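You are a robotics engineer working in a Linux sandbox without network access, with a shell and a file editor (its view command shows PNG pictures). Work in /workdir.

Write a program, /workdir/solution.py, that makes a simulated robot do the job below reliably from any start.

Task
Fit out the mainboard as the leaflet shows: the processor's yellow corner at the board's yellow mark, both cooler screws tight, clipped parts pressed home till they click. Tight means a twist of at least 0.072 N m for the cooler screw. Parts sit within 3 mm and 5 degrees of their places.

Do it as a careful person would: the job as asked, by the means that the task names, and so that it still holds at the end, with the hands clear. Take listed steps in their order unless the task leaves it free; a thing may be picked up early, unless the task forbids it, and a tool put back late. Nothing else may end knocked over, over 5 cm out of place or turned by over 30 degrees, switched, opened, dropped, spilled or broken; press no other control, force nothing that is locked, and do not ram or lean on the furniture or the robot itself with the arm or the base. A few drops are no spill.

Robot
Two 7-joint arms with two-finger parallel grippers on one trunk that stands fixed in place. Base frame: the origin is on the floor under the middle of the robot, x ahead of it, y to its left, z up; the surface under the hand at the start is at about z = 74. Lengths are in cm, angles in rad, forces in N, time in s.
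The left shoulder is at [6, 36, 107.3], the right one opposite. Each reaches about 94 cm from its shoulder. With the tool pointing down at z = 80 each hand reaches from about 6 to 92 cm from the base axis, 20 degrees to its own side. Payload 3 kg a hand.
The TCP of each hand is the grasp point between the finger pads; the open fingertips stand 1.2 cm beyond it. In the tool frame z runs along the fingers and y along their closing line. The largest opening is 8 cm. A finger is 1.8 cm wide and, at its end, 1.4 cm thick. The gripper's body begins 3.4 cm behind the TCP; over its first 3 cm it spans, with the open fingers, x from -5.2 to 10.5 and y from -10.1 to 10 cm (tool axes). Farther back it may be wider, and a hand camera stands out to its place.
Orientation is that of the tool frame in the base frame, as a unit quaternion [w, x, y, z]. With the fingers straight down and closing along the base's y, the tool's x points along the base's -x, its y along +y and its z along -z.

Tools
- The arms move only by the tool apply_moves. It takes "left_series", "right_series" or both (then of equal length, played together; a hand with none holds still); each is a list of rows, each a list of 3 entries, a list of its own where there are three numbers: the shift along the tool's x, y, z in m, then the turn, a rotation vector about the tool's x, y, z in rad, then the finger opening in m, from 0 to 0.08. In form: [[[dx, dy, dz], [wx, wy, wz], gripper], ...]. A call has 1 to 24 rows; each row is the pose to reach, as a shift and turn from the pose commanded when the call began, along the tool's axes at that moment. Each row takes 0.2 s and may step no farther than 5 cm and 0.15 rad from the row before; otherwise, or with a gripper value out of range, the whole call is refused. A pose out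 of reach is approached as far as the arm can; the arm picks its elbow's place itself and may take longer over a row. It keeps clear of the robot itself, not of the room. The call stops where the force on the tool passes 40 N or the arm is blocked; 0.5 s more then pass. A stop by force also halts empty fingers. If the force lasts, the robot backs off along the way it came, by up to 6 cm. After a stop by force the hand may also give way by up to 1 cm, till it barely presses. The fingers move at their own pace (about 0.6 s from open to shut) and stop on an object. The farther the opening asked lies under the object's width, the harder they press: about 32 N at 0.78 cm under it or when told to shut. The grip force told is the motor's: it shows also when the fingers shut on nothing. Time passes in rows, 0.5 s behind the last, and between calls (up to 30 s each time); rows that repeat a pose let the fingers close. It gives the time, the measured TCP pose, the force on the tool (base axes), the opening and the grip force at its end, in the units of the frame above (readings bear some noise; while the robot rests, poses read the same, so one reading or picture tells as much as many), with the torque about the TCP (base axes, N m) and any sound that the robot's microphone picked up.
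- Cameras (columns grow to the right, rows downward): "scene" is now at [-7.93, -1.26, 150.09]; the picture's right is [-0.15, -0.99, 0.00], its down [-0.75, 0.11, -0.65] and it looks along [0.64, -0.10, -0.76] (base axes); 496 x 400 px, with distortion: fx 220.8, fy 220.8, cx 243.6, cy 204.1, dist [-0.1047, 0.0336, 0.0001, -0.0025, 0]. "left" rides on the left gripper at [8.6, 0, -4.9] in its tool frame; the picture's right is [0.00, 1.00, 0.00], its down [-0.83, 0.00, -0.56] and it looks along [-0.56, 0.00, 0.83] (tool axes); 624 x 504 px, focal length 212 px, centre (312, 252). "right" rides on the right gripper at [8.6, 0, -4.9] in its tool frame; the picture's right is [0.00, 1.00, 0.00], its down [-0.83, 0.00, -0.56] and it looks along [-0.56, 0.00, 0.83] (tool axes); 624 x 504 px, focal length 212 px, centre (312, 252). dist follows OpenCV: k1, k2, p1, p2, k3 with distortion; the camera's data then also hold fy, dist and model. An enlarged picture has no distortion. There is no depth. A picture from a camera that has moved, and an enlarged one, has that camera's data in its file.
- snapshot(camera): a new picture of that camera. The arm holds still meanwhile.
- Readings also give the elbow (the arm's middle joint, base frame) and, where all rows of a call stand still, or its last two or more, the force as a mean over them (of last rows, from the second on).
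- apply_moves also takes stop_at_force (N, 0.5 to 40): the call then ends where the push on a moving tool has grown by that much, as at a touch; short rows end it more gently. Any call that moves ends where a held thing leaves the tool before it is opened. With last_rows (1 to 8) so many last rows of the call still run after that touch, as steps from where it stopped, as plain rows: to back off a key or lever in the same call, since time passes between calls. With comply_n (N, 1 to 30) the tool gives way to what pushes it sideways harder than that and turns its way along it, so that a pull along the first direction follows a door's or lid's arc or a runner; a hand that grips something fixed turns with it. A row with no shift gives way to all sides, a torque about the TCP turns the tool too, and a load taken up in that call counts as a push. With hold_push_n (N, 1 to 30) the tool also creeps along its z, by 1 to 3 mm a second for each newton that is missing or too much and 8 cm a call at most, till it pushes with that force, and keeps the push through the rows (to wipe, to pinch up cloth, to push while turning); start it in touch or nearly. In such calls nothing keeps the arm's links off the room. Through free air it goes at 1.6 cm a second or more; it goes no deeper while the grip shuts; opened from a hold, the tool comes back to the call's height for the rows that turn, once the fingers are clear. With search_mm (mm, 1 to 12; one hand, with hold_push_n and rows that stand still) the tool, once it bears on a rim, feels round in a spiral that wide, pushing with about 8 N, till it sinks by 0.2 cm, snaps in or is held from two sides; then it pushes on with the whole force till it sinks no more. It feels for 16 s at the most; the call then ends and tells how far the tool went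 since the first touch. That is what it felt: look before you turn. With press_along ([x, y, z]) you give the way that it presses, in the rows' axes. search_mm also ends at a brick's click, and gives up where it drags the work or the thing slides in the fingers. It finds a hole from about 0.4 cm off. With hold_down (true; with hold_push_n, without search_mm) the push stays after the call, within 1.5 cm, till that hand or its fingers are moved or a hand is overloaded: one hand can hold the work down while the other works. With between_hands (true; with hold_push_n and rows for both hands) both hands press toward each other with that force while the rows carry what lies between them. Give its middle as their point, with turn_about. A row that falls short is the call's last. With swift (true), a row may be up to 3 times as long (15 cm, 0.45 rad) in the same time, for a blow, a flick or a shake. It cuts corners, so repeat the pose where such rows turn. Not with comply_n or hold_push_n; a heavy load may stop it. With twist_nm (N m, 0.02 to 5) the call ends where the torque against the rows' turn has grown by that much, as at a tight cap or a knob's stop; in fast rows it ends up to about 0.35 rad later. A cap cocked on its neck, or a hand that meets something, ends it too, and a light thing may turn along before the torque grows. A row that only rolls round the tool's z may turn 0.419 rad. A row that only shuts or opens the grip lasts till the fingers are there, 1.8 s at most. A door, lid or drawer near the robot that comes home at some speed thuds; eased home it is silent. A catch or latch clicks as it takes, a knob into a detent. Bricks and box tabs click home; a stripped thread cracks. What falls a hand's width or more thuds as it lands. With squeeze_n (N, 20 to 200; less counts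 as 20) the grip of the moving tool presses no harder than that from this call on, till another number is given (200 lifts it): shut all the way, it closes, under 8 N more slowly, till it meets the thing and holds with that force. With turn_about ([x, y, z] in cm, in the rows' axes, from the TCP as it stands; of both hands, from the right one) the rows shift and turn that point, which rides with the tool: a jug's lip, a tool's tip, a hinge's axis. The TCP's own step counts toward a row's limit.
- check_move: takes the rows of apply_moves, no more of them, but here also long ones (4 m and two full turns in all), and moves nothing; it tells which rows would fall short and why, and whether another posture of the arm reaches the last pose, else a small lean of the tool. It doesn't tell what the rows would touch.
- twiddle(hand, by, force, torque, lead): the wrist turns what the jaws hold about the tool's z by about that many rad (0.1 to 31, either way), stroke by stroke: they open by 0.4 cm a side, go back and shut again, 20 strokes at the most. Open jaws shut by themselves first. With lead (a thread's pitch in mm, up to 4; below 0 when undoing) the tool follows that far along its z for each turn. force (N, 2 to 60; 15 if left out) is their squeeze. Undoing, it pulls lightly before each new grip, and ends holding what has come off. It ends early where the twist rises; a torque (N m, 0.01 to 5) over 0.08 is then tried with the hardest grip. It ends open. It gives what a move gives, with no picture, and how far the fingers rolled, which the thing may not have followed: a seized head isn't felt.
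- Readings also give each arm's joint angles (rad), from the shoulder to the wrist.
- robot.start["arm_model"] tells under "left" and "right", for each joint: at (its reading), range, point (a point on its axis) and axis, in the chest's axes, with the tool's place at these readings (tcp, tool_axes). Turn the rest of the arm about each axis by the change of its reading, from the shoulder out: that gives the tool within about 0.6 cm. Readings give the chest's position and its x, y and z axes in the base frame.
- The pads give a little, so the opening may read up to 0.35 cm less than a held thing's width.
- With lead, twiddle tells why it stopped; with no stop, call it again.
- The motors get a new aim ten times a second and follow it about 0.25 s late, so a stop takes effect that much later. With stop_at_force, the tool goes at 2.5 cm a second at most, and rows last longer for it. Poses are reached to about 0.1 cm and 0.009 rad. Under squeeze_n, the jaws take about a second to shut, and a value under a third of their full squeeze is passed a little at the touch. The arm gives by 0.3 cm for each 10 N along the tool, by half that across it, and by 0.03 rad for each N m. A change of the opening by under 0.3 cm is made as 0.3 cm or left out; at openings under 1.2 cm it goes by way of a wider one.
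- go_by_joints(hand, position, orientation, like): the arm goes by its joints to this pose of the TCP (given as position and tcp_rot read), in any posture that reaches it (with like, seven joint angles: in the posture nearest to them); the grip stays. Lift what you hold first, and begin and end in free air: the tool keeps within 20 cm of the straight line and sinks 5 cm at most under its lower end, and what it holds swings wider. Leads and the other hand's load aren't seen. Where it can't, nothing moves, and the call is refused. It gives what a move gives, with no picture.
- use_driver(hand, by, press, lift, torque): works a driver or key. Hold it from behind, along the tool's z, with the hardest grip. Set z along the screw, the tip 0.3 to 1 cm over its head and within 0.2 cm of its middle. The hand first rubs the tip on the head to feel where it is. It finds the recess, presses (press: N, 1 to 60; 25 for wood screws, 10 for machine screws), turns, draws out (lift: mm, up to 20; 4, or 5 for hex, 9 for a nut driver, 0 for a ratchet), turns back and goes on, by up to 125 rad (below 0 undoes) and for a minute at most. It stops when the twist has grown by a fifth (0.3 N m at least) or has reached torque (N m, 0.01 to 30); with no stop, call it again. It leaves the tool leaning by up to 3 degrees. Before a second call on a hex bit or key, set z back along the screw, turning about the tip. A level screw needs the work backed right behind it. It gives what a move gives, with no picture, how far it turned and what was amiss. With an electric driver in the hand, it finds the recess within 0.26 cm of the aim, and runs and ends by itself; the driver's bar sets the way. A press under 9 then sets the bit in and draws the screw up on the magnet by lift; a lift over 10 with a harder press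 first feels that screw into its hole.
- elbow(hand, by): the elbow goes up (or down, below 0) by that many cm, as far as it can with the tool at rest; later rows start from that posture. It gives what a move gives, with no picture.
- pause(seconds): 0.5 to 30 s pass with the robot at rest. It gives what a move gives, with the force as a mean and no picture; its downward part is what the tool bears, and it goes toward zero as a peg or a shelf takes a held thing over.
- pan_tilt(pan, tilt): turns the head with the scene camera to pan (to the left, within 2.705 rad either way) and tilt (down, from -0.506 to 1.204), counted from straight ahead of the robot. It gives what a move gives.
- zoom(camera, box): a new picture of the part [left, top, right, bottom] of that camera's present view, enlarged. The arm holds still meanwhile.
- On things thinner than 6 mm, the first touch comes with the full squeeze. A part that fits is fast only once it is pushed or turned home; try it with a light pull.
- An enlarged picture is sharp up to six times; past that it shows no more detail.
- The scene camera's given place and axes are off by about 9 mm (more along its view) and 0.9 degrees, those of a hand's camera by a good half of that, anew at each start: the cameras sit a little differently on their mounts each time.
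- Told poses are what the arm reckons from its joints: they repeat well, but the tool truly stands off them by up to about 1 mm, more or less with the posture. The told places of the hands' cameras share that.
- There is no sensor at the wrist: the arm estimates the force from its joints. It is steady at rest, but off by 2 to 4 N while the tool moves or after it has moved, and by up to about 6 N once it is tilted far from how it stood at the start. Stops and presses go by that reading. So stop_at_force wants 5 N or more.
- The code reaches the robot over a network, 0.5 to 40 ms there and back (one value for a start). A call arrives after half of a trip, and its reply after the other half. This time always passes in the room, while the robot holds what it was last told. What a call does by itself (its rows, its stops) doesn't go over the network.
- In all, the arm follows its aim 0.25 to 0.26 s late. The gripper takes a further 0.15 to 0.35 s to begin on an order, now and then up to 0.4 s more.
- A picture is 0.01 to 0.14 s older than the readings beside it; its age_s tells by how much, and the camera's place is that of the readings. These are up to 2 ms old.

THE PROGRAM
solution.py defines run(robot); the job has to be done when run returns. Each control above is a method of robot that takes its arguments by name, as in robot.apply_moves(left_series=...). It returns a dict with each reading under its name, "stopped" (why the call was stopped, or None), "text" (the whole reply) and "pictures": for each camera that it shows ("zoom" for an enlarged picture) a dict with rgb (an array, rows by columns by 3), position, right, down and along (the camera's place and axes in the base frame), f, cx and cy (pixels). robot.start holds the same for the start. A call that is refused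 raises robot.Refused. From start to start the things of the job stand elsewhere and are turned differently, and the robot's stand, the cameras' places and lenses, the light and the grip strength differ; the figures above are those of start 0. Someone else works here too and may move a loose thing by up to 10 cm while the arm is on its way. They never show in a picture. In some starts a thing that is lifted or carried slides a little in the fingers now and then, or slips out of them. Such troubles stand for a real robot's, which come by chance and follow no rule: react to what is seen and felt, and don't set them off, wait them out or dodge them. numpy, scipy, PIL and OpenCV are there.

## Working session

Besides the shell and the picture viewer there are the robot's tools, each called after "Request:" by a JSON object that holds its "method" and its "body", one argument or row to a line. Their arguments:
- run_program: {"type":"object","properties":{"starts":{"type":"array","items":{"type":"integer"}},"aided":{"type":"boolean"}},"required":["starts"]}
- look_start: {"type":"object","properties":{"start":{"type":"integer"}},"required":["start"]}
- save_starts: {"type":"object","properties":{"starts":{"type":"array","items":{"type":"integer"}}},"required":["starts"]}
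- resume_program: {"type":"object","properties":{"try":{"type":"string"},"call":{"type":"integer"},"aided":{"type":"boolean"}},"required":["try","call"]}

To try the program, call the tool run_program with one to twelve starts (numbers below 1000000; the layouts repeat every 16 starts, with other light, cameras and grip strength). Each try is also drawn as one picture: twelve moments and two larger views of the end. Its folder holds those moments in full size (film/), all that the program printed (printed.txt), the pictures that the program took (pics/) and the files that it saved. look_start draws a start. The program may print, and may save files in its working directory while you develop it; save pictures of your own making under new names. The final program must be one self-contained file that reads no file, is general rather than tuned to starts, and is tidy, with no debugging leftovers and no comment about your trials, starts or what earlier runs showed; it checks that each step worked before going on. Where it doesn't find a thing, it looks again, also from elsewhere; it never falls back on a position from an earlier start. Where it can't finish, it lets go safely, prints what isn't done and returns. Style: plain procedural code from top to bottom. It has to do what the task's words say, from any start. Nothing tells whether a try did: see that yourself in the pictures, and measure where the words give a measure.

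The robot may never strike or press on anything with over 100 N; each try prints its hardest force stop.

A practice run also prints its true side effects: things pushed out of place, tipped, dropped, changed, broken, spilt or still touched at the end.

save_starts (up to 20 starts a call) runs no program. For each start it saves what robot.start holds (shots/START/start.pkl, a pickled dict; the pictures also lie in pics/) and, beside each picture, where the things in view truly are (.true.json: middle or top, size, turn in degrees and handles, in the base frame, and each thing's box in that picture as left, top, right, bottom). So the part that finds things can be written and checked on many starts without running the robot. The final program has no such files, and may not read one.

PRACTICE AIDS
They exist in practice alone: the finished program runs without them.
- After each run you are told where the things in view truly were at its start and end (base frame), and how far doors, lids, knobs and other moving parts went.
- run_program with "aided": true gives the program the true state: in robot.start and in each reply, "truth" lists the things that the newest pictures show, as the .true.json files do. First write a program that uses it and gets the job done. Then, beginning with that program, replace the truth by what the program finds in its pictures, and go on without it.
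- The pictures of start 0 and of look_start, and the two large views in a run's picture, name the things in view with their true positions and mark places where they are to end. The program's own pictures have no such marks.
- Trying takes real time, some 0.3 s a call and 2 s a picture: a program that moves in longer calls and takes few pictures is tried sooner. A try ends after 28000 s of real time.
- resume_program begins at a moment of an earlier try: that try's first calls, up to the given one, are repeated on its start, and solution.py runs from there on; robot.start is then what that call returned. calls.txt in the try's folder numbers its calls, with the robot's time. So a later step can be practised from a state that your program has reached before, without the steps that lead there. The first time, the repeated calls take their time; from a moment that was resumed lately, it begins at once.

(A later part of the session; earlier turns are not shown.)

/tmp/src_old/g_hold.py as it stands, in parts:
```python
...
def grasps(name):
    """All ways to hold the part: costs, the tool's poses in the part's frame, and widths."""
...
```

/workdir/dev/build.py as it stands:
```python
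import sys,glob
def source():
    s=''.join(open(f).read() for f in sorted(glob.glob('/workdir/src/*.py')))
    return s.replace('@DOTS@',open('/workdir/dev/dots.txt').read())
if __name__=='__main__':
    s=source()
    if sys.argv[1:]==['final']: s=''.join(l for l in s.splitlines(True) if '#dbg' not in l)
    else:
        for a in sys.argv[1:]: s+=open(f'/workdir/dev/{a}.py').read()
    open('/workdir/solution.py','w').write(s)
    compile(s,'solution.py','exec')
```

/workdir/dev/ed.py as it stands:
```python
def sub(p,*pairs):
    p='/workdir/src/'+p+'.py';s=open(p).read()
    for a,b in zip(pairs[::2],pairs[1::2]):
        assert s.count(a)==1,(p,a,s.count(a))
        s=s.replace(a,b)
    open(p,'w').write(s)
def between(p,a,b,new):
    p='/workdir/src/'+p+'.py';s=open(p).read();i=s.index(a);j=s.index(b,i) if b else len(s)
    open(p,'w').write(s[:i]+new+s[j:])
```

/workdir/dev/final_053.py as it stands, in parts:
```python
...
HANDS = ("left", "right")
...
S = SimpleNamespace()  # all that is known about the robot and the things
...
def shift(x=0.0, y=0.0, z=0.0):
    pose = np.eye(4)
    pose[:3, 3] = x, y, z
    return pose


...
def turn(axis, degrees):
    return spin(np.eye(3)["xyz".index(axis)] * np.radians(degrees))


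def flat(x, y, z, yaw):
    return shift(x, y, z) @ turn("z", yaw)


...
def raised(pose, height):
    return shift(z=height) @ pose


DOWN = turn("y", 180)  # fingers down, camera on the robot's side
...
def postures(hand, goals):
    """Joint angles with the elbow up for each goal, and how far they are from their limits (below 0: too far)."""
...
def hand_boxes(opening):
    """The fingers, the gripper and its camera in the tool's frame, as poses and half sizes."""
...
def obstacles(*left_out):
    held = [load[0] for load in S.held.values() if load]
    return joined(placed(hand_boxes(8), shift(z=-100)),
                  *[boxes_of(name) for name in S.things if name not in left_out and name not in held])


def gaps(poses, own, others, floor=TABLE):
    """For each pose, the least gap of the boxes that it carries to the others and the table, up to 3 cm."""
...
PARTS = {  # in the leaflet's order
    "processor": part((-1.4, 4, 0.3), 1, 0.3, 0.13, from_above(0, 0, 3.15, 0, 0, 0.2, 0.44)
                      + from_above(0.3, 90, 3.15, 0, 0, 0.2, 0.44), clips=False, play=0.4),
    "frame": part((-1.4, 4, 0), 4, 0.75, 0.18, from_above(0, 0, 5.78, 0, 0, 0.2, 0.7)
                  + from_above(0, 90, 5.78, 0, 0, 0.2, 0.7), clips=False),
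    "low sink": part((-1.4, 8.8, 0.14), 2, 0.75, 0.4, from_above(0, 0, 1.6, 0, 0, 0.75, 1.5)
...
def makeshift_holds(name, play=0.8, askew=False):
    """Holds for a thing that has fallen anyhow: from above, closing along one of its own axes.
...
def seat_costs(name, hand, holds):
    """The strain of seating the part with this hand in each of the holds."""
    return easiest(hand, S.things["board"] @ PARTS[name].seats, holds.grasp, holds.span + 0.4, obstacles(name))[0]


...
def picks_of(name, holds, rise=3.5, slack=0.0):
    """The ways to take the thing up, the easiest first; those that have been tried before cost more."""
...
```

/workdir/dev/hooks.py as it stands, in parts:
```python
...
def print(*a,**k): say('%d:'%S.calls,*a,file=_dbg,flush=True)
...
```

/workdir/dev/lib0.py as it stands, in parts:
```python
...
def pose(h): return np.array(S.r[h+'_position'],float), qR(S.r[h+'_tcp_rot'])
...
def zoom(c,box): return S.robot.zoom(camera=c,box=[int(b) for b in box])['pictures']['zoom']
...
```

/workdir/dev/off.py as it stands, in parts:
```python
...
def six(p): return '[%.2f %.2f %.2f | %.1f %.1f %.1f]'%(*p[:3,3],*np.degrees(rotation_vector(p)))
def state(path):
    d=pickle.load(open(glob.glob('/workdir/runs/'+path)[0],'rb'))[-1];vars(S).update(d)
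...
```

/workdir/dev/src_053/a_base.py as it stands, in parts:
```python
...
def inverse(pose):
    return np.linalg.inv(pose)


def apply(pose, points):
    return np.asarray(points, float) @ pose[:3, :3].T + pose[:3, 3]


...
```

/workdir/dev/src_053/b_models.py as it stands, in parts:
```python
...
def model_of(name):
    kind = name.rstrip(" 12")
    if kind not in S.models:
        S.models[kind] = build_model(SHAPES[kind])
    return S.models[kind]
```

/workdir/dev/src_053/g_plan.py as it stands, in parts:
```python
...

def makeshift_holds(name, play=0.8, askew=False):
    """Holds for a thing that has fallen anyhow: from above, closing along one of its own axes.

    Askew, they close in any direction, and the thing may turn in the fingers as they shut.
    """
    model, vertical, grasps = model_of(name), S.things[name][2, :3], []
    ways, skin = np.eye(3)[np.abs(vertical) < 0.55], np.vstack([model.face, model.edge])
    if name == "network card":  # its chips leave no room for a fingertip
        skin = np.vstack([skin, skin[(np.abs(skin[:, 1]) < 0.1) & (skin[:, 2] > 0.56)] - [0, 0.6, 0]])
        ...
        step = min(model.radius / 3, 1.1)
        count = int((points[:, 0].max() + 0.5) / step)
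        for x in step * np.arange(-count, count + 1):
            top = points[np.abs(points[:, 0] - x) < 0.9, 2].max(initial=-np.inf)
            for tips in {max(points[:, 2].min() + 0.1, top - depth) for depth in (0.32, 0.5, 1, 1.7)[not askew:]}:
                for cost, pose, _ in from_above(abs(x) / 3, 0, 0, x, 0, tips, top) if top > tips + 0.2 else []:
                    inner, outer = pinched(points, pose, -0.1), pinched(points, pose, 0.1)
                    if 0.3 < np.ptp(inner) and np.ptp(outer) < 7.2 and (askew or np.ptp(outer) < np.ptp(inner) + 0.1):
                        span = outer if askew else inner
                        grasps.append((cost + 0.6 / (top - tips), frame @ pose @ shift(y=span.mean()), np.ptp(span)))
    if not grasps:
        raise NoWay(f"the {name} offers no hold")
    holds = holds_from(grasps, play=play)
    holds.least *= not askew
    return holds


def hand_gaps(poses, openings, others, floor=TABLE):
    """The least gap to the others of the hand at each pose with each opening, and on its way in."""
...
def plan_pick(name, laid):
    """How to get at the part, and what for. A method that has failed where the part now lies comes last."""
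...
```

View /tmp/a.png

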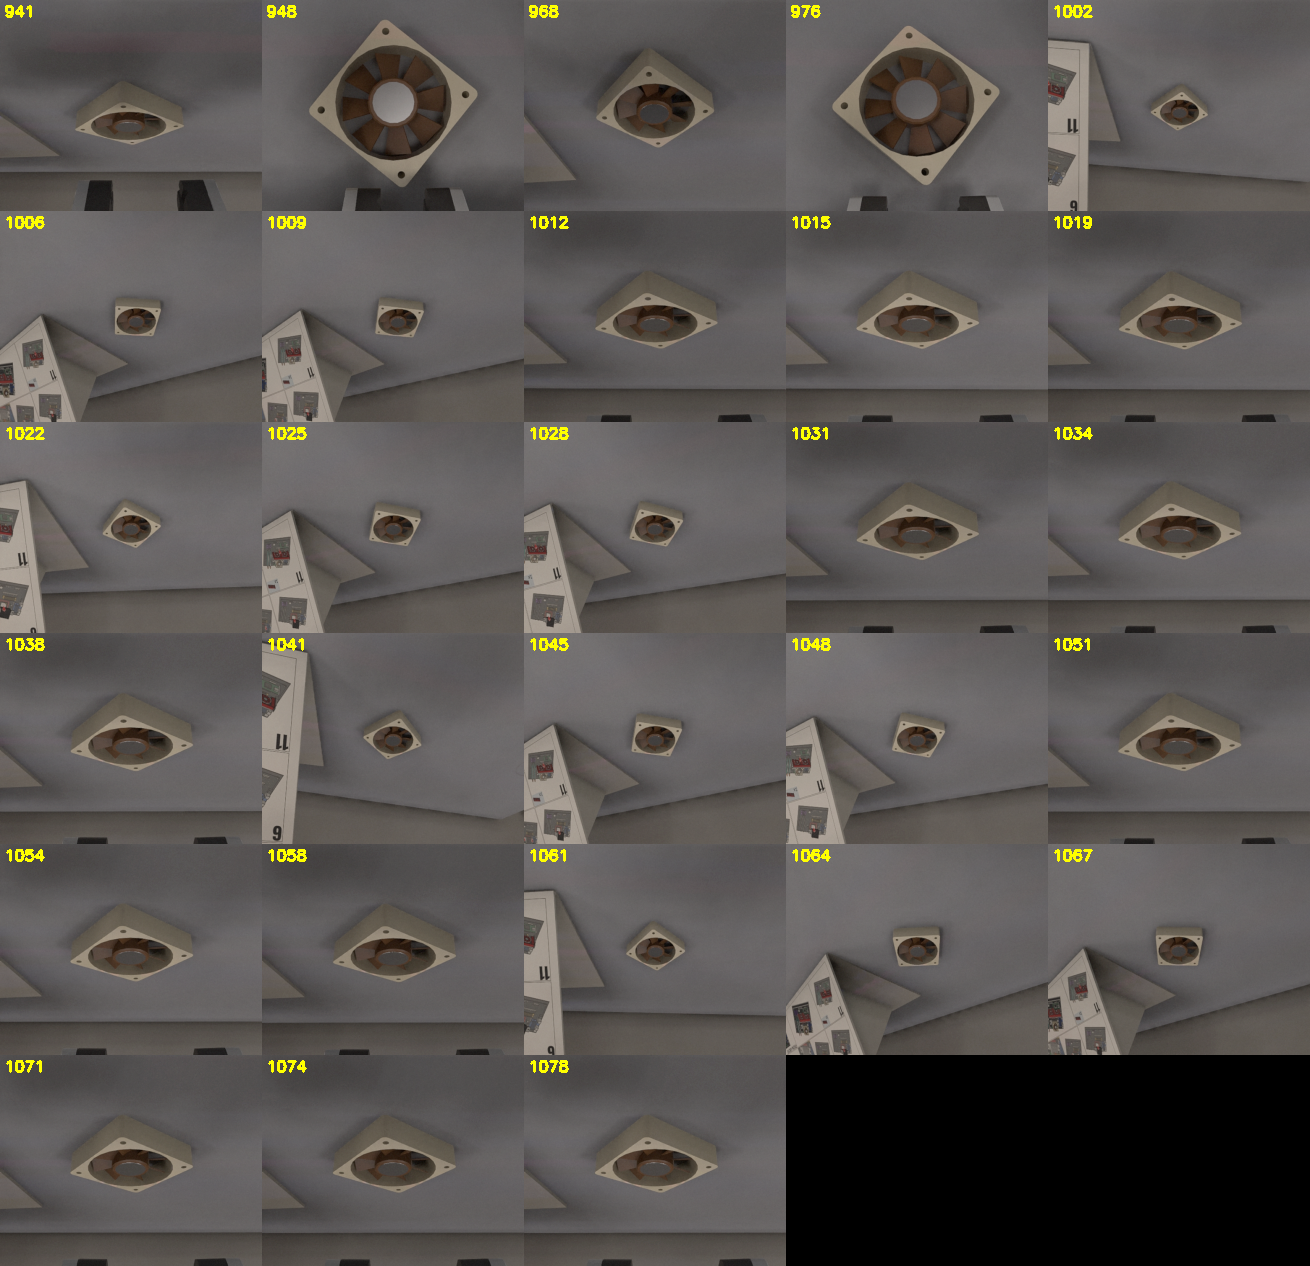

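```bash
cd /workdir; python3 dev/pv.py 054_start329 764 980 6 0.35; sed -n 720,800p runs/054_start329/calls.txt | awk '{printf "%s:%s:%s ",$1,$2,substr($4,1,5)}'; cat src/c1_arm.py src/c2_clear.py
```

```text
30 1078
720:1054.3:pause 721:1054.3:zoom 722:1058.6:apply 723:1061.7:apply 724:1063.5:go_by 725:1066.4:apply 726:1068.7:apply 727:1069.7:pause 728:1069.7:zoom 729:1072.9:apply 730:1075.6:apply 731:1078.9:apply 732:1079.9:elbow 733:1082.4:apply 734:1083.4:pause 735:1083.5:zoom 736:1084.4:apply 737:1085.5:pause 738:1086.2:apply 739:1087.2:pause 740:1089.9:apply 741:1090.6:apply 742:1091.6:pause 743:1092.3:apply 744:1093.3:pause 745:1094.1:apply 746:1095.1:pause 747:1095.8:apply 748:1096.8:pause 749:1098.9:apply 750:1101.9:apply 751:1103.2:elbow 752:1105.7:apply 753:1108.0:apply 754:1109.0:pause 755:1109.1:zoom 756:1109.1:zoom 757:1110.1:apply 758:1111.1:pause 759:1114.0:apply 760:1116.9:apply 761:1119.8:apply 762:1120.6:apply 763:1121.3:apply 764:1122.0:apply 765:1123.3:apply 766:1125.5:apply 767:1126.5:pause 768:1126.5:zoom 769:1126.6:zoom 770:1127.6:apply 771:1128.6:pause 772:1131.5:apply 773:1134.4:apply 774:1137.3:apply 775:1138.1:apply 776:1138.8:apply 777:1139.5:apply 778:1141.0:apply 779:1144.3:apply 780:1147.5:apply 781:1148.5:pause 782:1148.5:zoom 783:1148.9:zoom 784:1149.7:apply 785:1150.7:pause 786:1151.5:apply 787:1152.5:pause 788:1153.2:apply 789:1154.2:pause 790:1154.9:apply 791:1155.9:pause 792:1157.6:apply 793:1158.7:apply 794:1160.4:apply 795:1161.4:pause 796:1161.4:zoom 797:1161.8:zoom 798:1162.8:apply 799:1163.9:pause 800:1167.7:apply 
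# ---------------------------------------------------------------- the arms

def forward(hand, angles):
    """For rows of joint angles: the tool's poses, and a point on each joint's axis, and the axes."""
    arm = S.arms[hand]
    poses, points, axes = np.tile(S.chest, (len(angles), 1, 1)), [], []
    for point, axis, angle in zip(np.array(arm["point"]), unit(np.array(arm["axis"])), (angles - arm["at"]).T):
        points.append(poses[:, :3, :3] @ point + poses[:, :3, 3])
        axes.append(poses[:, :3, :3] @ axis)
        joint = np.tile(np.eye(4), (len(angles), 1, 1))
        joint[:, :3, :3] = Rotation.from_rotvec(angle[:, None] * axis).as_matrix()
        joint[:, :3, 3] = point - joint[:, :3, :3] @ point
        poses = poses @ joint
    end = shift(*arm["tcp"])
    end[:3, :3] = Rotation.from_matrix(np.transpose(arm["tool_axes"])).as_matrix()
    return poses @ end, np.stack(points, 1), np.stack(axes, 1)


def jacobian(poses, points, axes):
    return np.concatenate([np.cross(axes, poses[:, None, :3, 3] - points) / 50, axes], 2).transpose(0, 2, 1)


def side_of(hand):
    return 1 if hand == "left" else -1


def other_hand(hand):
    return HANDS[hand == "left"]


def shoulder(hand):
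    return apply(S.chest, S.arms[hand]["point"][0])


def outward(hand, point):
    """The direction from the shoulder to the point, in degrees."""
    x, y = (np.asarray(point)[..., :2] - shoulder(hand)[:2]).T
    return np.degrees(np.arctan2(y, x))


def yaw_of(poses):
    """The tool's turn about its own z, apart from its lean; 0 with the camera on the robot's side."""
    turned = poses[..., :3, :3] @ DOWN[:3, :3]
    return np.degrees(np.arctan2(turned[..., 1, 0] - turned[..., 0, 1], turned[..., 0, 0] + turned[..., 1, 1]))


def postures(hand, goals):
    """Joint angles with the elbow up for each goal, and how far they are from their limits (below 0: too far)."""
    goals = np.asarray(goals)
    low, high = np.transpose(S.arms[hand]["range"])
    low[3] = 0.45  # the arm is fully stretched here
    bearing = np.radians(outward(hand, goals[:, :3, 3] - 20 * goals[:, :3, 2]))
    angles = np.tile([0, 0.5, 0, 1.8, 0, 0.9, 0.0], (len(goals), 1))
    angles[:, 0] = -side_of(hand) * bearing
    angles[:, 6] = side_of(hand) * (np.radians(yaw_of(goals)) - bearing)
    for _ in range(30):
        poses, points, axes = forward(hand, angles)
        miss = np.hstack([(goals - poses)[:, :3, 3] / 50, rotation_vector(goals @ inverse(poses))])
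        slopes = np.delete(jacobian(poses, points, axes), 2, 2)
        step = np.linalg.solve(slopes.transpose(0, 2, 1) @ slopes + 2e-4 * np.eye(6),
                               slopes.transpose(0, 2, 1) @ miss[..., None])[..., 0]
        angles += np.insert(step * (0.4 / np.maximum(np.abs(step).max(1), 0.4))[:, None], 2, 0, 1)
        angles[:, :6] = angles[:, :6].clip(low[:6], high[:6])
    centre = (low[6] + high[6]) / 2
    angles[:, 6] = (angles[:, 6] - centre + np.pi) % (2 * np.pi) + centre - np.pi
    room = np.minimum(angles - low, high - angles).min(1)
    room = np.minimum(room, np.maximum(angles[:, 5] - 0.02, 0.05))  # the wrist is awkward when it is straight
    return angles, np.minimum(room, 1) - 30 * np.maximum(np.linalg.norm(miss, axis=1) - 0.001, 0) - 0.01

# ---------------------------------------------------------------- keeping clear

def hand_boxes(opening):
    """The fingers, the gripper and its camera in the tool's frame, as poses and half sizes."""
    parts = []
    for side in (-1, 1):
        for half, thick, z in ((0.9, 1.45, (-0.6, 1.2)), (1.05, 2.0, (-1.4, -0.6)), (1.05, 2.7, (-3.4, -1.4))):
            parts += at(box(None, half, thick / 2, z), 0, side * (opening + thick) / 2)
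    parts += (box(None, 3.15, 10.15, (-10.5, -3.4)) + box(None, (-5.3, -3), 1.8, (-10, -4.2))
              + box(None, (6.5, 10.6), 1.6, (-9, -3.4)) + box(None, (3, 6.5), 1.8, (-10.5, -6))
              + box(None, 5, 5, (-21, -10.5)))
    return np.array([shift(*part[1]) for part in parts]), np.array([part[2] for part in parts])


def boxes_of(name):
    return placed(model_of(name).boxes, S.things[name])


def obstacles(*left_out):
    held = [load[0] for load in S.held.values() if load]
    return joined(placed(hand_boxes(8), shift(z=-100)),
                  *[boxes_of(name) for name in S.things if name not in left_out and name not in held])


def gaps(poses, own, others, floor=TABLE):
    """For each pose, the least gap of the boxes that it carries to the others and the table, up to 3 cm."""
    if len(poses) > 500:
        return np.concatenate([gaps(half, own, others, floor) for half in np.array_split(poses, 2)])
    moved = np.asarray(poses)[:, None] @ own[0]
    reach = (np.abs(moved[..., :3, :3]) @ own[1][..., None])[..., 0]
    least = np.minimum((moved[..., 2, 3] - reach[..., 2]).min(1) - floor, 3)
    other_reach = (np.abs(others[0][:, :3, :3]) @ others[1][..., None])[..., 0]
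    near = np.ones(moved.shape[:2] + (len(other_reach),), bool)
    for k in range(3):
        near &= np.abs(moved[..., k, 3, None] - others[0][:, k, 3]) < reach[..., k, None] + other_reach[:, k] + 3
    pairs = np.argwhere(near)
    for first in range(0, len(pairs), 20000):
        pose, mine, other = pairs[first:first + 20000].T
        a, b = moved[pose, mine, :3, :3].transpose(0, 2, 1), others[0][other, :3, :3].transpose(0, 2, 1)
        axes = unit(np.concatenate([a, b, np.cross(a[:, :, None], b[:, None]).reshape(-1, 9, 3)], 1))
        apart_ = np.abs(axes @ (moved[pose, mine, :3, 3] - others[0][other, :3, 3])[..., None])
        apart_ -= np.abs(axes @ a.transpose(0, 2, 1)) @ own[1][mine, :, None]
        apart_ -= np.abs(axes @ b.transpose(0, 2, 1)) @ others[1][other, :, None]
        apart_[np.linalg.norm(axes, axis=2) < 0.5] = -np.inf
        np.minimum.at(least, pose, apart_.max((1, 2)))
    return least


def arm_gaps(hand, angles):
    """The least gap of the wrist and the forearm to the things."""
    points = forward(hand, angles)[1]
    cube = (np.eye(4)[None], np.full((1, 3), 6.5))
    places = [shift(*(p[5] + share * (p[3] - p[5]))) for p in points for share in (0, 0.3, 0.6)]
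    return gaps(places, cube, obstacles()).reshape(-1, 3).min(1)


def carried(hand):
    """The boxes of the hand and of what it holds, in the tool's frame."""
    boxes = hand_boxes(S.opening[hand] if not S.held[hand] else width(hand))
    if S.held[hand]:
        model, grip = model_of(S.held[hand][0]), S.held[hand][1]
        outline = model.boxes if len(model.boxes[0]) < 8 else (shift(*model.middle)[None], model.half[None])
        boxes = joined(boxes, placed(outline, grip))
    return boxes
```

View /tmp/a.png

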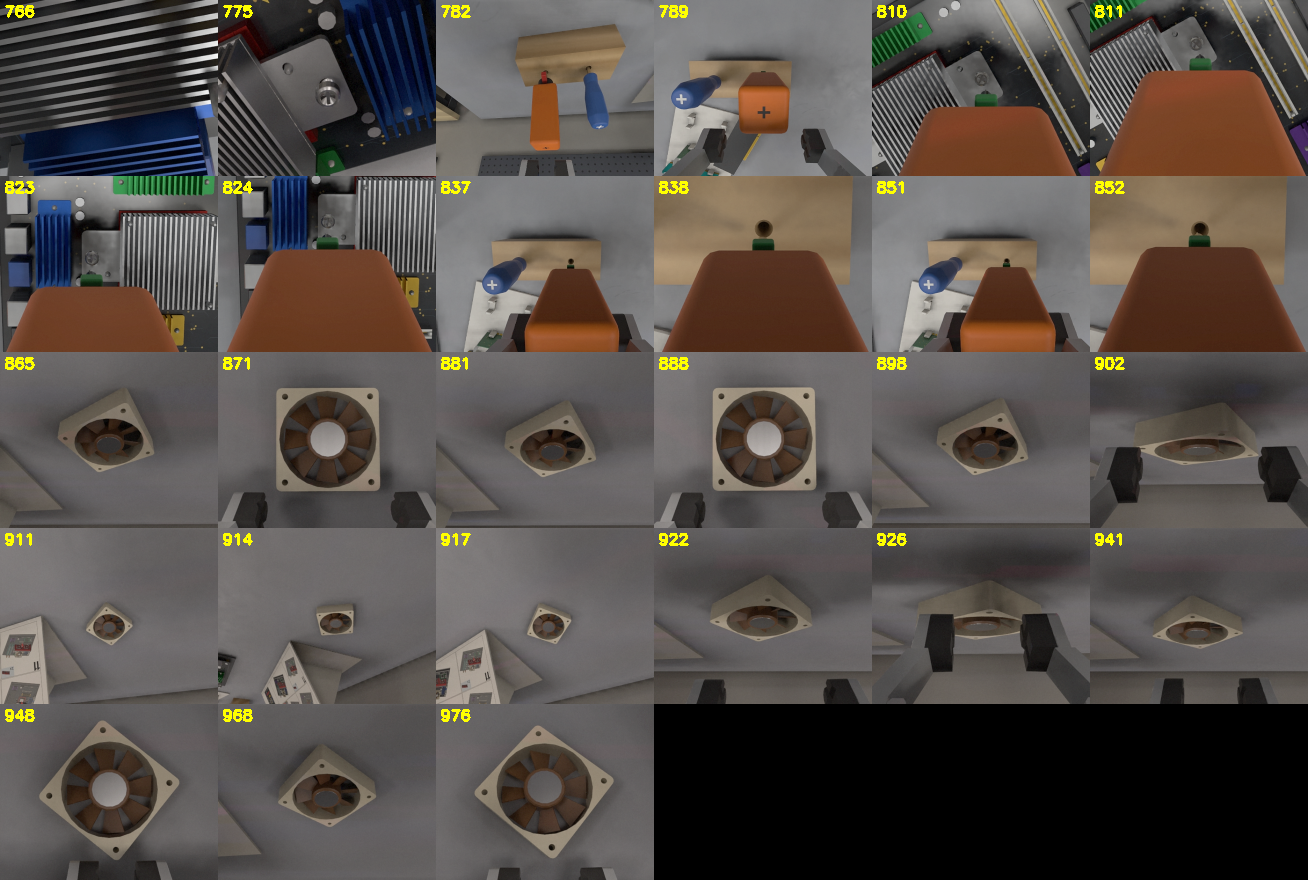

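```bash
cd /workdir; sed -n 805,850p runs/054_start329/calls.txt | awk '{printf "%s:%s:%s ",$1,$2,substr($4,1,5)}'; cat src/c_move.py | sed -n 1,135p; grep -h "shut.* 6.0 \| 6\.0 [lr] f" runs/0[3-5]*/debug.txt | grep shut | cut -c1-60 | awk '{print $3}' | sort | uniq -c
```

```text
805:1180.0:apply 806:1184.0:apply 807:1187.8:apply 808:1188.8:pause 809:1188.9:zoom 810:1196.2:apply 811:1198.7:apply 812:1201.4:apply 813:1203.7:apply 814:1204.7:pause 815:1204.8:zoom 816:1205.7:apply 817:1206.8:pause 818:1207.7:apply 819:1209.2:apply 820:1210.5:apply 821:1211.4:apply 822:1214.9:apply 823:1218.1:apply 824:1219.2:pause 825:1219.2:zoom 826:1230.6:apply 827:1233.2:apply 828:1235.7:apply 829:1238.2:apply 830:1239.2:pause 831:1239.2:zoom 832:1240.3:apply 833:1241.3:pause 834:1242.2:apply 835:1243.7:apply 836:1245.0:apply 837:1245.8:apply 838:1249.2:apply 839:1252.3:apply 840:1253.4:pause 841:1253.4:zoom 842:1266.5:apply 843:1268.8:apply 844:1269.8:pause 845:1269.8:zoom 846:1270.8:apply 847:1271.8:pause 848:1273.1:apply 849:1274.8:apply 850:1276.0:apply 
# ---------------------------------------------------------------- moving

PACE = 3.0  # the longest step of a row


def call(name, **arguments):
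    try:
        reply = getattr(S.robot, name)(**arguments)
    except S.robot.Refused as refusal:
        S.aim = {hand: tool(hand) for hand in HANDS}
        raise NoWay(f"{name} was refused: {refusal}") from refusal
    S.calls += 1  #dbg
    if "left_position" in reply:
        S.reading, S.resting = reply, name == "pause"
    heard = " ".join(line for line in reply["text"].splitlines() if line.startswith("heard"))
    S.sounds += heard
    if "pop" in heard and not any(S.held.values()):
        note_unclipped()
    if "heard" in reply["text"] or reply["stopped"]:  #dbg
        print("   ", name, brief(reply, arguments))  #dbg
    return reply


def note_unclipped():
    """Takes the clipped part that is next to the fingers for loose again."""
    hands = joined(*[placed(hand_boxes(width(hand)), tool(hand)) for hand in HANDS])
    near = {name: gaps([S.things[name]], model_of(name).boxes, hands)[0] for name in S.seats if PARTS[name].clips}
    if min(near.values(), default=1) < 1:
        del S.seats[min(near, key=near.get)]


def rest():
    """Lets the arms come to rest."""
    if not S.resting:
        call("pause", seconds=0.5)


def tool(hand):
    w, x, y, z = S.reading[hand + "_tcp_rot"]
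    pose = shift(*S.reading[hand + "_position"])
    pose[:3, :3] = Rotation.from_quat([x, y, z, w]).as_matrix()
    return pose


def joints(hand):
    return np.array(S.reading[hand + "_joint angles"], float)


def width(hand):
    return S.reading[hand + "_grip_width"]


def rows(hand, poses):
    """The rows for these poses. Tiny turns are left out, as every turn ends with an error of its own."""
    steps = inverse(S.aim[hand]) @ np.array(poses)
    turns = rotation_vector(steps)
    turns *= np.linalg.norm(turns, axis=1).max() > 0.004
    S.aim[hand] = S.aim[hand] @ nudge(np.append(steps[-1, :3, 3], turns[-1]))
    return [[(step[:3, 3] / 100).tolist(), vector.tolist(), S.opening[hand] / 100]
            for step, vector in zip(steps, turns)]


def review_aim(hand, trust):
    """Draws the reckoning of the commanded pose toward the measured one."""
    distance, angle = apart(S.aim[hand], tool(hand))
    shares = np.repeat([1 if distance > 0.15 else 1 - trust, 1 if angle > 0.9 else 0.25], 3)
    S.aim[hand] = S.aim[hand] @ nudge(shares * six_of(inverse(S.aim[hand]) @ tool(hand)))


def line(start, goal, step=PACE, angle=7.5):
    """The poses on the straight way from start to goal, without the first."""
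    distance, degrees = apart(start, goal)
    count = max(1, int(np.ceil(max(distance / step, degrees / angle))))
    vector = rotation_vector(inverse(start) @ goal)
    way = goal[:3, 3] - start[:3, 3]
    return [shift(*way * k / count) @ start @ spin(vector * k / count) for k in range(1, count + 1)]


def follow(hand, poses, **options):
    """Moves through the poses and gives the last reply; ends early at a stop."""
    for first in range(0, len(poses), 24):
        reply = call("apply_moves", **{hand + "_series": rows(hand, poses[first:first + 24])}, **options)
        short = apart(tool(hand), S.aim[hand])[0] > 1.5
        review_aim(hand, 0 if reply["stopped"] or "hold_push_n" in options else 0.65)
        if reply["stopped"] or short:
            break
    check_holds()
    return reply


def check_holds():
    """Raises Trouble if a hand has lost what it held; that is then to be looked for under the fingers."""
    for hand in [hand for hand in HANDS if S.held[hand]]:
        if "left the tool" in (S.reading["stopped"] or "") or S.reading[hand + "_gripper_force"] < 8:
            call("pause", seconds=1.0)
        if width(hand) < 0.08:
            (name, grip), S.held[hand] = S.held[hand], None
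            S.lost[name] = tool(hand) @ grip
            S.things.pop(name, None)
            move(hand, tool(hand) @ shift(z=-4), 1, stop_at_force=10)
            raise Trouble(f"the {name} has slipped out of the fingers")


def move(hand, goal, step=PACE, **options):
    return follow(hand, line(S.aim[hand], goal, step), **options)


def stay(hand, count=1, **options):
    return follow(hand, [S.aim[hand]] * count, **options)


def sweep(start, goal, extra, step=PACE, angle=7.0):
    """The poses on a straight way on which yaw and lean change evenly, with extra degrees of yaw."""
    yaws = np.array([yaw_of(start), yaw_of(goal)])
    leans = [rotation_vector(pose @ inverse(turn("z", yaw) @ DOWN)) for pose, yaw in zip((start, goal), yaws)]
    change = (yaws[1] - yaws[0] + 180) % 360 - 180 + extra
    way = goal[:3, 3] - start[:3, 3]
    turning = abs(change) + np.degrees(np.linalg.norm(leans[1] - leans[0]))
    count = max(1, int(np.ceil(max(np.linalg.norm(way) / step, turning / angle))))
    return [shift(*(start[:3, 3] + k * way)) @ spin(leans[0] + k * (leans[1] - leans[0]))
            @ turn("z", yaws[0] + k * change) @ DOWN for k in np.arange(1, count + 1) / count]


def lifted(hand, pose, height, upright):
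    """The pose at this height, drawn in toward the shoulder if it is far out; if upright, with less lean."""
    way = pose[:3, 3] - 20 * pose[:3, 2] - shoulder(hand)
    back = min(max(np.hypot(*way[:2]) - 70, 0), 0.7 * (height - pose[2, 3]))
    lean = rotation_vector(pose @ inverse(turn("z", yaw_of(pose)) @ DOWN))
    lean *= upright * min((height - pose[2, 3]) / 10, 1)
    return shift(*-back * unit(way[:2]), height - pose[2, 3]) @ pose @ spin(-lean @ pose[:3, :3])


def plain_ways(hand, start, goal):
    """Ways that rise from the start, cross over and sink to the goal, the lowest first; then the straight ones."""
      1 0.0
      2 5.86
      3 5.88
      4 5.89
      1 5.9
      1 5.91
      1 5.92
      4 5.93
      3 5.94
```

```bash
cd /workdir; grep -H "shut 0.0 6\.0" runs/0[3-5]*/debug.txt | cut -c1-200; for r in runs/0[3-5]*/debug.txt; do n=${r##*start}; n=${n%%/*}; if [ $((n%16)) = 9 ]; then echo $r; grep -A8 "pick fan" $r | cut -c1-150 | grep -v unwind | head -8; fi; done; cat > solution.py <<'EOF'
def run(robot):
    r=robot.start
    print({k:v for k,v in r.items() if k.startswith('left_') or k=='stopped'})
    r=robot.zoom(camera='left',box=[156,200,468,452])
    print([t for t in r['truth']['things'] if 'fan' in t['name']] if isinstance(r['truth'],dict) else [t for t in r['truth'] if 'fan' in t['name']])
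    r=robot.pause(seconds=1)
    print({k:v for k,v in r.items() if k.startswith('left_') or k=='stopped'})
EOF
```

```text
runs/041_start217/debug.txt:1493: shut 0.0 6.0 l f[0.2,-0.6,6.5] tq[0.25,0.06,-0.03] w0.00 g25 | stops so far: 1, the hardest at 40 N
runs/043_start246/debug.txt:745: shut 0.0 6.095230243891185 r f[-0.4,-0.6,0.9] tq[-0.07,-0.05,0.03] w0.00 g30 | 
runs/035_start137/debug.txt
runs/037_start169/debug.txt
runs/038_start185/debug.txt
685: pick fan left [0.00 2.01 2.47 | -18.8 -18.8 -88.6] 6.8
689: hover fan [-0.03 0.01 -0.00 | -0.0 -0.0 -0.1] 0.93 1.25
696: reach in [0.01 0.01 0.02 | -0.2 0.2 -0.2]
697: shut 5.89 6.0 l f[-0.6,-0.5,-0.3] tq[-0.11,0.15,0.34] w5.89 g31 | 
700: TRUE held fan off(tool) [-0.06 -0.03  0.05] in tool [-1.21 -0.03  2.42] yaw -149.0 tilt 0 belief (92.92 36.69 77.48 y121.0 t0.1)
700: in hand fan [0.00 -0.00 0.03 | 0.1 -0.0 0.2] 0.86 5.89
700: seat costs 0.3
700: seat costs 0.3
runs/041_start217/debug.txt
1476: pick fan left [-0.00 -3.11 -0.96 | 114.0 -114.0 24.2] 6.8
1481: hover fan [0.05 -0.06 0.00 | 0.0 0.0 -0.0] 1.0 1.0
1484: reach in [0.04 -0.05 -0.05 | 0.1 -0.1 0.0]
1493: shut 0.0 6.0 l f[0.2,-0.6,6.5] tq[0.25,0.06,-0.03] w0.00 g25 | stops so far: 1, the hardest at 40 N
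1495: Trying again: the fingers did not get hold of the fan
1495: CHECKPOINT trouble 1495 2770.0 cpu 696 MB 456
1499: TRUE moved cooler fan [93.5, 38.1, 74.7] -177.0 0 first [ 93.   36.7  74.7 -14.9   0. ]
1499: inspect fan (92.96 36.81 75.51 y120.9 t180.0) (93.52 38.23 75.52 y92.6 t180.0) 1.0 [0.491]
runs/042_start233/debug.txt
574: pick fan left [3.29 -0.00 2.00 | 0.0 36.0 0.0] 6.8
579: hover fan [-0.04 0.03 0.03 | 0.0 0.0 0.0] 0.95 1.25
582: reach in [0.02 0.04 -0.03 | -0.1 -0.0 -0.0]
583: shut 5.89 6.0 l f[-1.5,-0.6,1.3] tq[-0.12,-0.08,-0.09] w5.89 g32 | 
586: TRUE held fan off(tool) [-0.11  0.02  0.01] in tool [1.83 0.02 2.97] yaw -149.0 tilt 0 belief (93.06 36.66 77.53 y-149.2 t0.1)
586: in hand fan [-0.02 0.01 0.01 | 0.2 -0.1 -0.2] 0.95 5.89
586: put down fan (55.31 18.00 74.00 y45.0 t0.0)
591: TRUE held fan off(tool) [-0.09  0.03  0.06] in tool [1.82 0.02 3.03] yaw 45.0 tilt 2 belief (55.29 18.06 76.96 y44.9 t0.1)
runs/045_start281/debug.txt
runs/051_start185/debug.txt
```

Request:
{"method": "resume_program", "body": {
  "try": "054_start329",
  "call": 819,
  "aided": true
}}

```text
start 329: the program ran to its end; ended at 1211 s after 2 calls; force stops 0; side effects: none; picture: runs/055_start329/film.png
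truly, at the start (base frame, cm): bare mainboard middle [73.0, -0.8, 76.1], turned -90.0 degrees; processor middle [61.5, 27.1, 75.7], turned -78.0 degrees; socket frame middle [55.8, -11.0, 74.4], turned -61.0 degrees; processor cooler middle [81.9, 39.5, 75.8], turned -87.0 degrees; tall regulator heat sink middle [57.2, 16.8, 75.1], turned -136.0 degrees; low regulator heat sink middle [78.2, 51.8, 74.7], turned 176.0 degrees; chipset heat sink middle [64.9, 42.5, 74.6], turned 45.0 degrees; drive heat sink middle [56.6, 8.6, 74.5], turned 132.0 degrees; cooler fan middle [93.0, 36.7, 74.7], turned -149.0 degrees; memory stick middle [63.3, -25.9, 76.3], turned 166.0 degrees; memory stick middle [67.6, -27.0, 76.3], turned 166.0 degrees; video card middle [75.6, -38.8, 75.7], turned 152.0 degrees; network card middle [73.2, -29.0, 77.6], turned -104.0 degrees; processor rest middle [61.5, 27.1, 74.7], turned -78.0 degrees; screw block middle [70.3, 19.5, 74.7], turned 0.0 degrees; card holder middle [73.2, -29.4, 75.4], turned -104.0 degrees
truly, at the end (base frame, cm): bare mainboard middle [73.0, -0.8, 76.1], turned -90.0 degrees; processor middle [77.0, 0.6, 76.1], turned -90.0 degrees; socket frame middle [77.0, 0.6, 76.0], turned 180.0 degrees; processor cooler middle [77.0, 0.5, 78.1], turned -90.0 degrees; tall regulator heat sink middle [77.4, 7.8, 76.9], turned -90.0 degrees; low regulator heat sink middle [81.8, 0.6, 76.5], turned 90.0 degrees; chipset heat sink middle [66.2, -8.8, 76.4], turned 90.0 degrees; drive heat sink middle [71.6, 2.8, 76.3], turned 90.0 degrees; cooler fan middle [93.9, 37.4, 74.7], turned -148.0 degrees; memory stick middle [63.3, -25.9, 76.3], turned 166.0 degrees; memory stick middle [67.6, -27.0, 76.3], turned 166.0 degrees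; video card middle [75.6, -38.8, 75.7], turned 152.0 degrees; network card middle [73.2, -29.0, 77.6], turned -104.0 degrees; screw block middle [70.3, 19.5, 74.7], turned 0.0 degrees; processor rest middle [61.5, 27.1, 74.7], turned -78.0 degrees; leaflet middle [104.5, 6.5, 87.3], turned -83.0 degrees
{'stopped': None, 'left_position': [90.19, 34.98, 76.47], 'left_tcp_rot': [-0.082, 0.917, 0.253, 0.299], 'left_force': [0.7, -0.9, -0.6], 'left_mean force': [0.36, -1.06, -0.53], 'left_wrist_torque': [-0.02, 0.03, -0.28], 'left_grip_width': 0.0, 'left_gripper_force': 27.1, 'left_joint angles': [-0.014, 1.248, 0.059, 1.012, -0.878, 0.469, -1.897], 'left_elbow': [38.6, 36.0, 109.51]}
[{'name': 'cooler fan', 'centre': [93.9, 37.4, 74.7], 'size': [6.0, 6.0, 1.5], 'yaw': -148.0, 'tilt': 0, 'foot_top_z': [74.0, 75.5]}]
{'stopped': None, 'left_position': [90.19, 34.98, 76.47], 'left_tcp_rot': [-0.082, 0.917, 0.253, 0.299], 'left_force': [0.7, -0.9, -0.6], 'left_mean force': [0.71, -0.89, -0.66], 'left_wrist_torque': [-0.01, 0.03, -0.27], 'left_grip_width': 0.0, 'left_gripper_force': 27.3, 'left_joint angles': [-0.014, 1.248, 0.059, 1.012, -0.878, 0.469, -1.897], 'left_elbow': [38.6, 36.0, 109.51]}
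```

```bash
cd /workdir; cp dev/final_053.py solution.py; sed -n 140,225p src/b_models.py; cat > dev/t38.py <<'EOF'
exec(open('/workdir/dev/off.py').read())
state('038_start185/state_tight_*.pkl')
S.things['fan']=flat(93,36.7,74,-149);S.tried={}
for lean in (0,12,24,36,48,60,70):
    xs=np.arange(80,105,0.25);P=np.array([shift(x,36,75.5)@turn('y',-lean)@DOWN@shift(z=-1.2) for x in xs])
    a,room=postures('left',P);r2=postures('left',raised(P,3.5))[1]
    print(lean,[xs[np.minimum(room,r2)>q].max() for q in (0.03,0.1,0.2)],'gap',gaps(P[:1],hand_boxes(0),obstacles('fan')))
for nm,holds in (('own',PARTS['fan'].holds),('makeshift',makeshift_holds('fan'))):
    picks=picks_of('fan',holds)
    sc={h:seat_costs('fan',h,holds) for h in HANDS}
    for p in picks[:14]:
        print(nm,p.hand,six(p.hold.reach@DOWN),'cost %.1f hold %.1f seat %.1f'%(p.cost,p.hold.cost,sc[p.hand][p.number]),postures(p.hand,[p.pose@p.hold.reach])[1])
EOF
python3 dev/t38.py
```

```text
    """The outer edges, coloured faces and solid boxes of a shape."""
    solids = [b for b in boxes if b[2][2] > 0.01]
    low = np.min([middle - half for _, middle, half, _ in solids], 0)
    high = np.max([middle + half for _, middle, half, _ in solids], 0)
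    radius = np.linalg.norm(high - low) / 2
    edges, faces, random = [], [], np.random.default_rng(0)
    outer_fin = max(middle[0] * (abs(half[0] - FIN) < 1e-6) for _, middle, half, _ in boxes)
    for colour, middle, half, corner in boxes:
        on_edges, on_faces = samples_of(middle, half, corner, max(0.06, radius / 30))
        inner_fin = abs(half[0] - FIN) < 1e-6 and abs(middle[0]) < outer_fin - 0.01  # easily taken for the next one
        edges += [(*edge, half[2] > 0.01) for edge in on_edges if not inner_fin or random.random() < 0.15]
        faces += [(p, normal, COLOURS.index(colour)) for p, normal in on_faces if colour]
    point, one, other, rounded, solid = map(np.array, zip(*edges))
    buried = within(point + 0.01 * unit(one + other), solids)
    for a, b in ((one, other), (other, one)):
        buried |= within(point + 0.01 * (a - b), solids) & solid & ~rounded
    model = SimpleNamespace(middle=(low + high) / 2, half=(high - low) / 2, radius=radius)
    model.edge, model.one, model.other, model.rounded = (a[~buried] for a in (point, one, other, rounded))
    model.tangent = unit(np.cross(model.one, model.other))
    point, normal, colour = map(np.array, zip(*faces))
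    bare = ~within(point + 0.001 * normal, boxes)
    model.face, model.normal, model.colour = point[bare], normal[bare], colour[bare]
    model.boxes = (np.array([shift(*b[1]) for b in solids]), np.array([b[2] for b in solids]))
    model.cores = (model.boxes[0], np.array([b[2] - 0.3 * b[3] * np.array([1, 1, 0]) for b in solids]))
    add_sketch(model)
    return model


def add_sketch(model):
    """Adds a few of the model's points, and from which of the SIGHTS each one can be seen."""
    random = np.random.default_rng(0)
    edges = random.permutation(len(model.edge))[:1500]
    faces = random.permutation(len(model.face))[:1000]
    eyes = model.middle + SIGHTS * (15 + 2 * model.radius)
    edges_seen = np.array([visible_edges(model, eye, model.cores, edges) for eye in eyes])
    faces_seen = np.array([visible_faces(model, eye, model.cores, faces) for eye in eyes])
    model.sketch = [(edges[np.argsort(~e, kind="stable")[:min(e.sum(), 160)]],
                     faces[np.argsort(~f, kind="stable")[:min(f.sum(), 100)]])
                    for e, f in zip(edges_seen, faces_seen)]


def covered(points, eye, boxes):
    """Which points are hidden from the eye by one of the boxes, given as poses and half sizes."""
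    poses, halves = boxes
    hidden = np.zeros(len(points), bool)
    for pose, half in zip(poses, halves):
        start = (points - pose[:3, 3]) @ pose[:3, :3]
        way = (eye - pose[:3, 3]) @ pose[:3, :3] - start + 1e-9
        a, b = (-half - start) / way, (half - start) / way
        enter, leave = np.minimum(a, b).max(1), np.maximum(a, b).min(1)
        hidden |= (enter < leave) & (leave > 0) & (enter < 1)
    return hidden


def visible_edges(model, eye, boxes, chosen=slice(None)):
    point, one, other = model.edge[chosen], model.one[chosen], model.other[chosen]
    a, b = ((eye - point) * one).sum(1) > 0, ((eye - point) * other).sum(1) > 0
    seen = np.where(model.rounded[chosen], a != b, a | b)
    seen[seen] = ~covered((point + 0.015 * (one + other))[seen], eye, boxes)
    return seen


def visible_faces(model, eye, boxes, chosen=slice(None)):
    point, normal = model.face[chosen], model.normal[chosen]
    facing = (unit(eye - point) * normal).sum(1)
    seen = facing > np.random.default_rng(0).random(len(point))  # slanted faces count less
    seen[seen] = ~covered((point + 0.01 * normal)[seen], eye, boxes)
    return seen


def sphere_points(count):
    z = spaced(1, 2 / count)
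    angle = np.arange(count) * np.pi * (3 - np.sqrt(5))
    return np.column_stack([np.sqrt(1 - z * z) * np.cos(angle), np.sqrt(1 - z * z) * np.sin(angle), z])


SIGHTS = sphere_points(120)
HUES = dict(red=2, orange=20, brown=25, wood=35, gold=43, green=128, teal=173, blue=-137, purple=-94)
COLOURS = list(HUES) + ["dark", "white", "paper", "grey", "busy"]


def model_of(name):
    kind = name.rstrip(" 12")
    if kind not in S.models:
        S.models[kind] = build_model(SHAPES[kind])
    return S.models[kind]
0 [np.float64(86.0), np.float64(86.0), np.float64(85.5)] gap [1.5]
12 [np.float64(90.0), np.float64(90.0), np.float64(89.5)] gap [1.313]
24 [np.float64(93.0), np.float64(93.0), np.float64(92.75)] gap [1.134]
36 [np.float64(95.25), np.float64(95.25), np.float64(94.75)] gap [-1.009]Traceback (most recent call last):
  File "/workdir/dev/t38.py", line 7, in <module>
    print(lean,[xs[np.minimum(room,r2)>q].max() for q in (0.03,0.1,0.2)],'gap',gaps(P[:1],hand_boxes(0),obstacles('fan')))
                ~~~~~~~~~~~~~~~~~~~~~~~~~~~~~^^
    return umr_maximum(a, axis, None, out, keepdims, initial, where)
ValueError: zero-size array to reduction operation maximum which has no identity
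```

```bash
cd /workdir; sed -i 's/>q\].max()/>q].max(initial=0)/' dev/t38.py; python3 dev/t38.py | tail -32
```

```text
0 [np.float64(86.0), np.float64(86.0), np.float64(85.5)] gap [1.5]
12 [np.float64(90.0), np.float64(90.0), np.float64(89.5)] gap [1.313]
24 [np.float64(93.0), np.float64(93.0), np.float64(92.75)] gap [1.134]
36 [np.float64(95.25), np.float64(95.25), np.float64(94.75)] gap [-1.009]
48 [np.float64(96.0), np.float64(0.0), np.float64(0.0)] gap [-3.299]
60 [np.float64(95.25), np.float64(0.0), np.float64(0.0)] gap [-5.38]
70 [np.float64(93.25), np.float64(0.0), np.float64(0.0)] gap [-6.887]
makeshift left [3.11 -0.00 2.47 | -37.4 0.0 -176.1] cost 5.0 hold 4.1 seat 0.3 [0.392]
makeshift left [3.11 -0.00 2.47 | 0.0 24.0 0.0] cost 5.0 hold 4.1 seat 0.4 [0.392]
makeshift left [3.24 -0.00 1.97 | -37.4 0.0 -176.1] cost 5.8 hold 3.5 seat 0.4 [0.392]
makeshift left [3.24 -0.00 1.97 | 0.0 24.0 0.0] cost 5.8 hold 3.5 seat 0.4 [0.392]
makeshift left [3.29 -0.00 2.00 | 0.0 36.0 0.0] cost 6.1 hold 5.5 seat 0.4 [0.421]
makeshift left [3.28 0.00 2.50 | 0.0 36.0 0.0] cost 6.5 hold 6.1 seat 0.3 [0.423]
makeshift left [2.18 -0.00 2.50 | 0.0 36.0 0.0] cost 6.5 hold 5.7 seat 0.4 [0.428]
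makeshift left [3.30 -0.00 1.60 | 0.0 36.0 0.0] cost 6.6 hold 5.3 seat 0.5 [0.421]
makeshift left [2.01 -0.00 2.47 | -37.4 0.0 -176.1] cost 7.1 hold 3.8 seat 0.4 [0.234]
makeshift left [2.01 -0.00 2.47 | 0.0 24.0 0.0] cost 7.1 hold 3.8 seat 0.5 [0.233]
makeshift left [2.33 -0.00 1.98 | 0.0 48.0 0.0] cost 8.4 hold 7.8 seat 0.4 [0.389]
makeshift left [3.43 -0.00 1.98 | 0.0 48.0 0.0] cost 8.7 hold 8.2 seat 0.4 [0.387]
makeshift left [2.41 -0.00 2.48 | 0.0 48.0 0.0] cost 8.8 hold 8.4 seat 0.4 [0.389]
makeshift left [2.25 -0.00 1.57 | 0.0 48.0 0.0] cost 8.9 hold 7.6 seat 0.5 [0.389]
```

```bash
cd /workdir; python3 - <<'EOF'
exec(open('dev/ed.py').read())
sub('g_plan','''def makeshift_holds(name''','''def bite(points, pose):
    """How far within the rims of both pads the thing is touched."""
    x, y, z = apply(inverse(pose), points).T
    depth = 0.9 - np.maximum(np.abs(x), np.abs(z - 0.3))
    y, depth = y[depth > 0], depth[depth > 0]
    return min(depth[y < y.min() + 0.05].max(), depth[y > y.max() - 0.05].max())


def makeshift_holds(name''')
sub('g_plan','''                        span = outer if askew else inner
                        grasps.append((cost + 0.6 / (top - tips), frame @ pose @ shift(y=span.mean()), np.ptp(span)))
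''','''                        span = outer if askew else inner
                        cost += 0.6 / (top - tips) + (0 if askew else 0.2 / (bite(points, pose) + 0.02) ** 2)
                        grasps.append((cost, frame @ pose @ shift(y=span.mean()), np.ptp(span)))
''')
EOF
cat > dev/t38.py <<'EOF'
exec(open('/workdir/dev/off.py').read())
state('038_start185/state_tight_*.pkl')
S.things['fan']=flat(93,36.7,74,-149);S.tried={}
m=model_of('fan');skin=np.vstack([m.face,m.edge])
holds=makeshift_holds('fan')
picks=picks_of('fan',holds)
sc={h:seat_costs('fan',h,holds) for h in HANDS}
for p in picks[:24]:
    print(p.hand,six(p.hold.reach@DOWN),'cost %.1f hold %.1f seat %.1f bite %.2f'%(p.cost,p.hold.cost,sc[p.hand][p.number],bite(skin,p.hold.grasp)),postures(p.hand,[p.pose@p.hold.reach])[1],hand_gaps((p.pose@p.hold.reach)[None],np.array([p.hold.opening]),obstacles('fan')))
p,purpose=plan_pick('fan',False);print(six(p.hold.reach@DOWN),purpose)
EOF
python3 dev/t38.py
```

```text
left [3.24 -0.00 1.97 | -37.4 0.0 -176.1] cost 6.3 hold 4.0 seat 0.4 bite 0.60 [0.392] [0.051]
left [3.24 -0.00 1.97 | 0.0 24.0 0.0] cost 6.3 hold 4.0 seat 0.4 bite 0.60 [0.392] [0.051]
left [3.29 -0.00 2.00 | 0.0 36.0 0.0] cost 6.8 hold 6.2 seat 0.4 bite 0.51 [0.421] [0.346]
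left [3.30 -0.00 1.60 | 0.0 36.0 0.0] cost 7.0 hold 5.8 seat 0.5 bite 0.65 [0.421] [0.1]
left [2.18 -0.00 2.50 | 0.0 36.0 0.0] cost 8.3 hold 7.5 seat 0.4 bite 0.32 [0.428] [0.183]
left [2.01 -0.00 2.47 | -37.4 0.0 -176.1] cost 8.6 hold 5.3 seat 0.4 bite 0.34 [0.234] [0.036]
left [2.01 -0.00 2.47 | 0.0 24.0 0.0] cost 8.6 hold 5.3 seat 0.5 bite 0.34 [0.233] [0.036]
left [2.33 -0.00 1.98 | 0.0 48.0 0.0] cost 8.8 hold 8.2 seat 0.4 bite 0.68 [0.389] [0.342]
left [3.11 -0.00 2.47 | -37.4 0.0 -176.1] cost 9.1 hold 8.2 seat 0.3 bite 0.20 [0.392] [0.184]
left [3.11 -0.00 2.47 | 0.0 24.0 0.0] cost 9.1 hold 8.2 seat 0.4 bite 0.20 [0.392] [0.184]
left [2.25 -0.00 1.57 | 0.0 48.0 0.0] cost 9.2 hold 7.9 seat 0.5 bite 0.79 [0.389] [0.1]
left [3.43 -0.00 1.98 | 0.0 48.0 0.0] cost 9.7 hold 9.2 seat 0.4 bite 0.43 [0.387] [0.504]
left [3.35 -0.00 1.57 | 0.0 48.0 0.0] cost 9.7 hold 8.4 seat 0.5 bite 0.65 [0.386] [0.1]
left [2.41 -0.00 2.48 | 0.0 48.0 0.0] cost 10.6 hold 10.2 seat 0.4 bite 0.31 [0.389] [0.655]
left [1.31 -0.00 2.48 | 0.0 48.0 0.0] cost 11.7 hold 9.6 seat 0.3 bite 0.34 [0.395] [0.054]
left [3.28 0.00 2.50 | 0.0 36.0 0.0] cost 17.7 hold 17.2 seat 0.3 bite 0.11 [0.423] [0.588]
plan fan 0.0 0 inf
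plan fan 0.0 16 6.7
[3.24 -0.00 1.97 | -37.4 0.0 -176.1] lay
```

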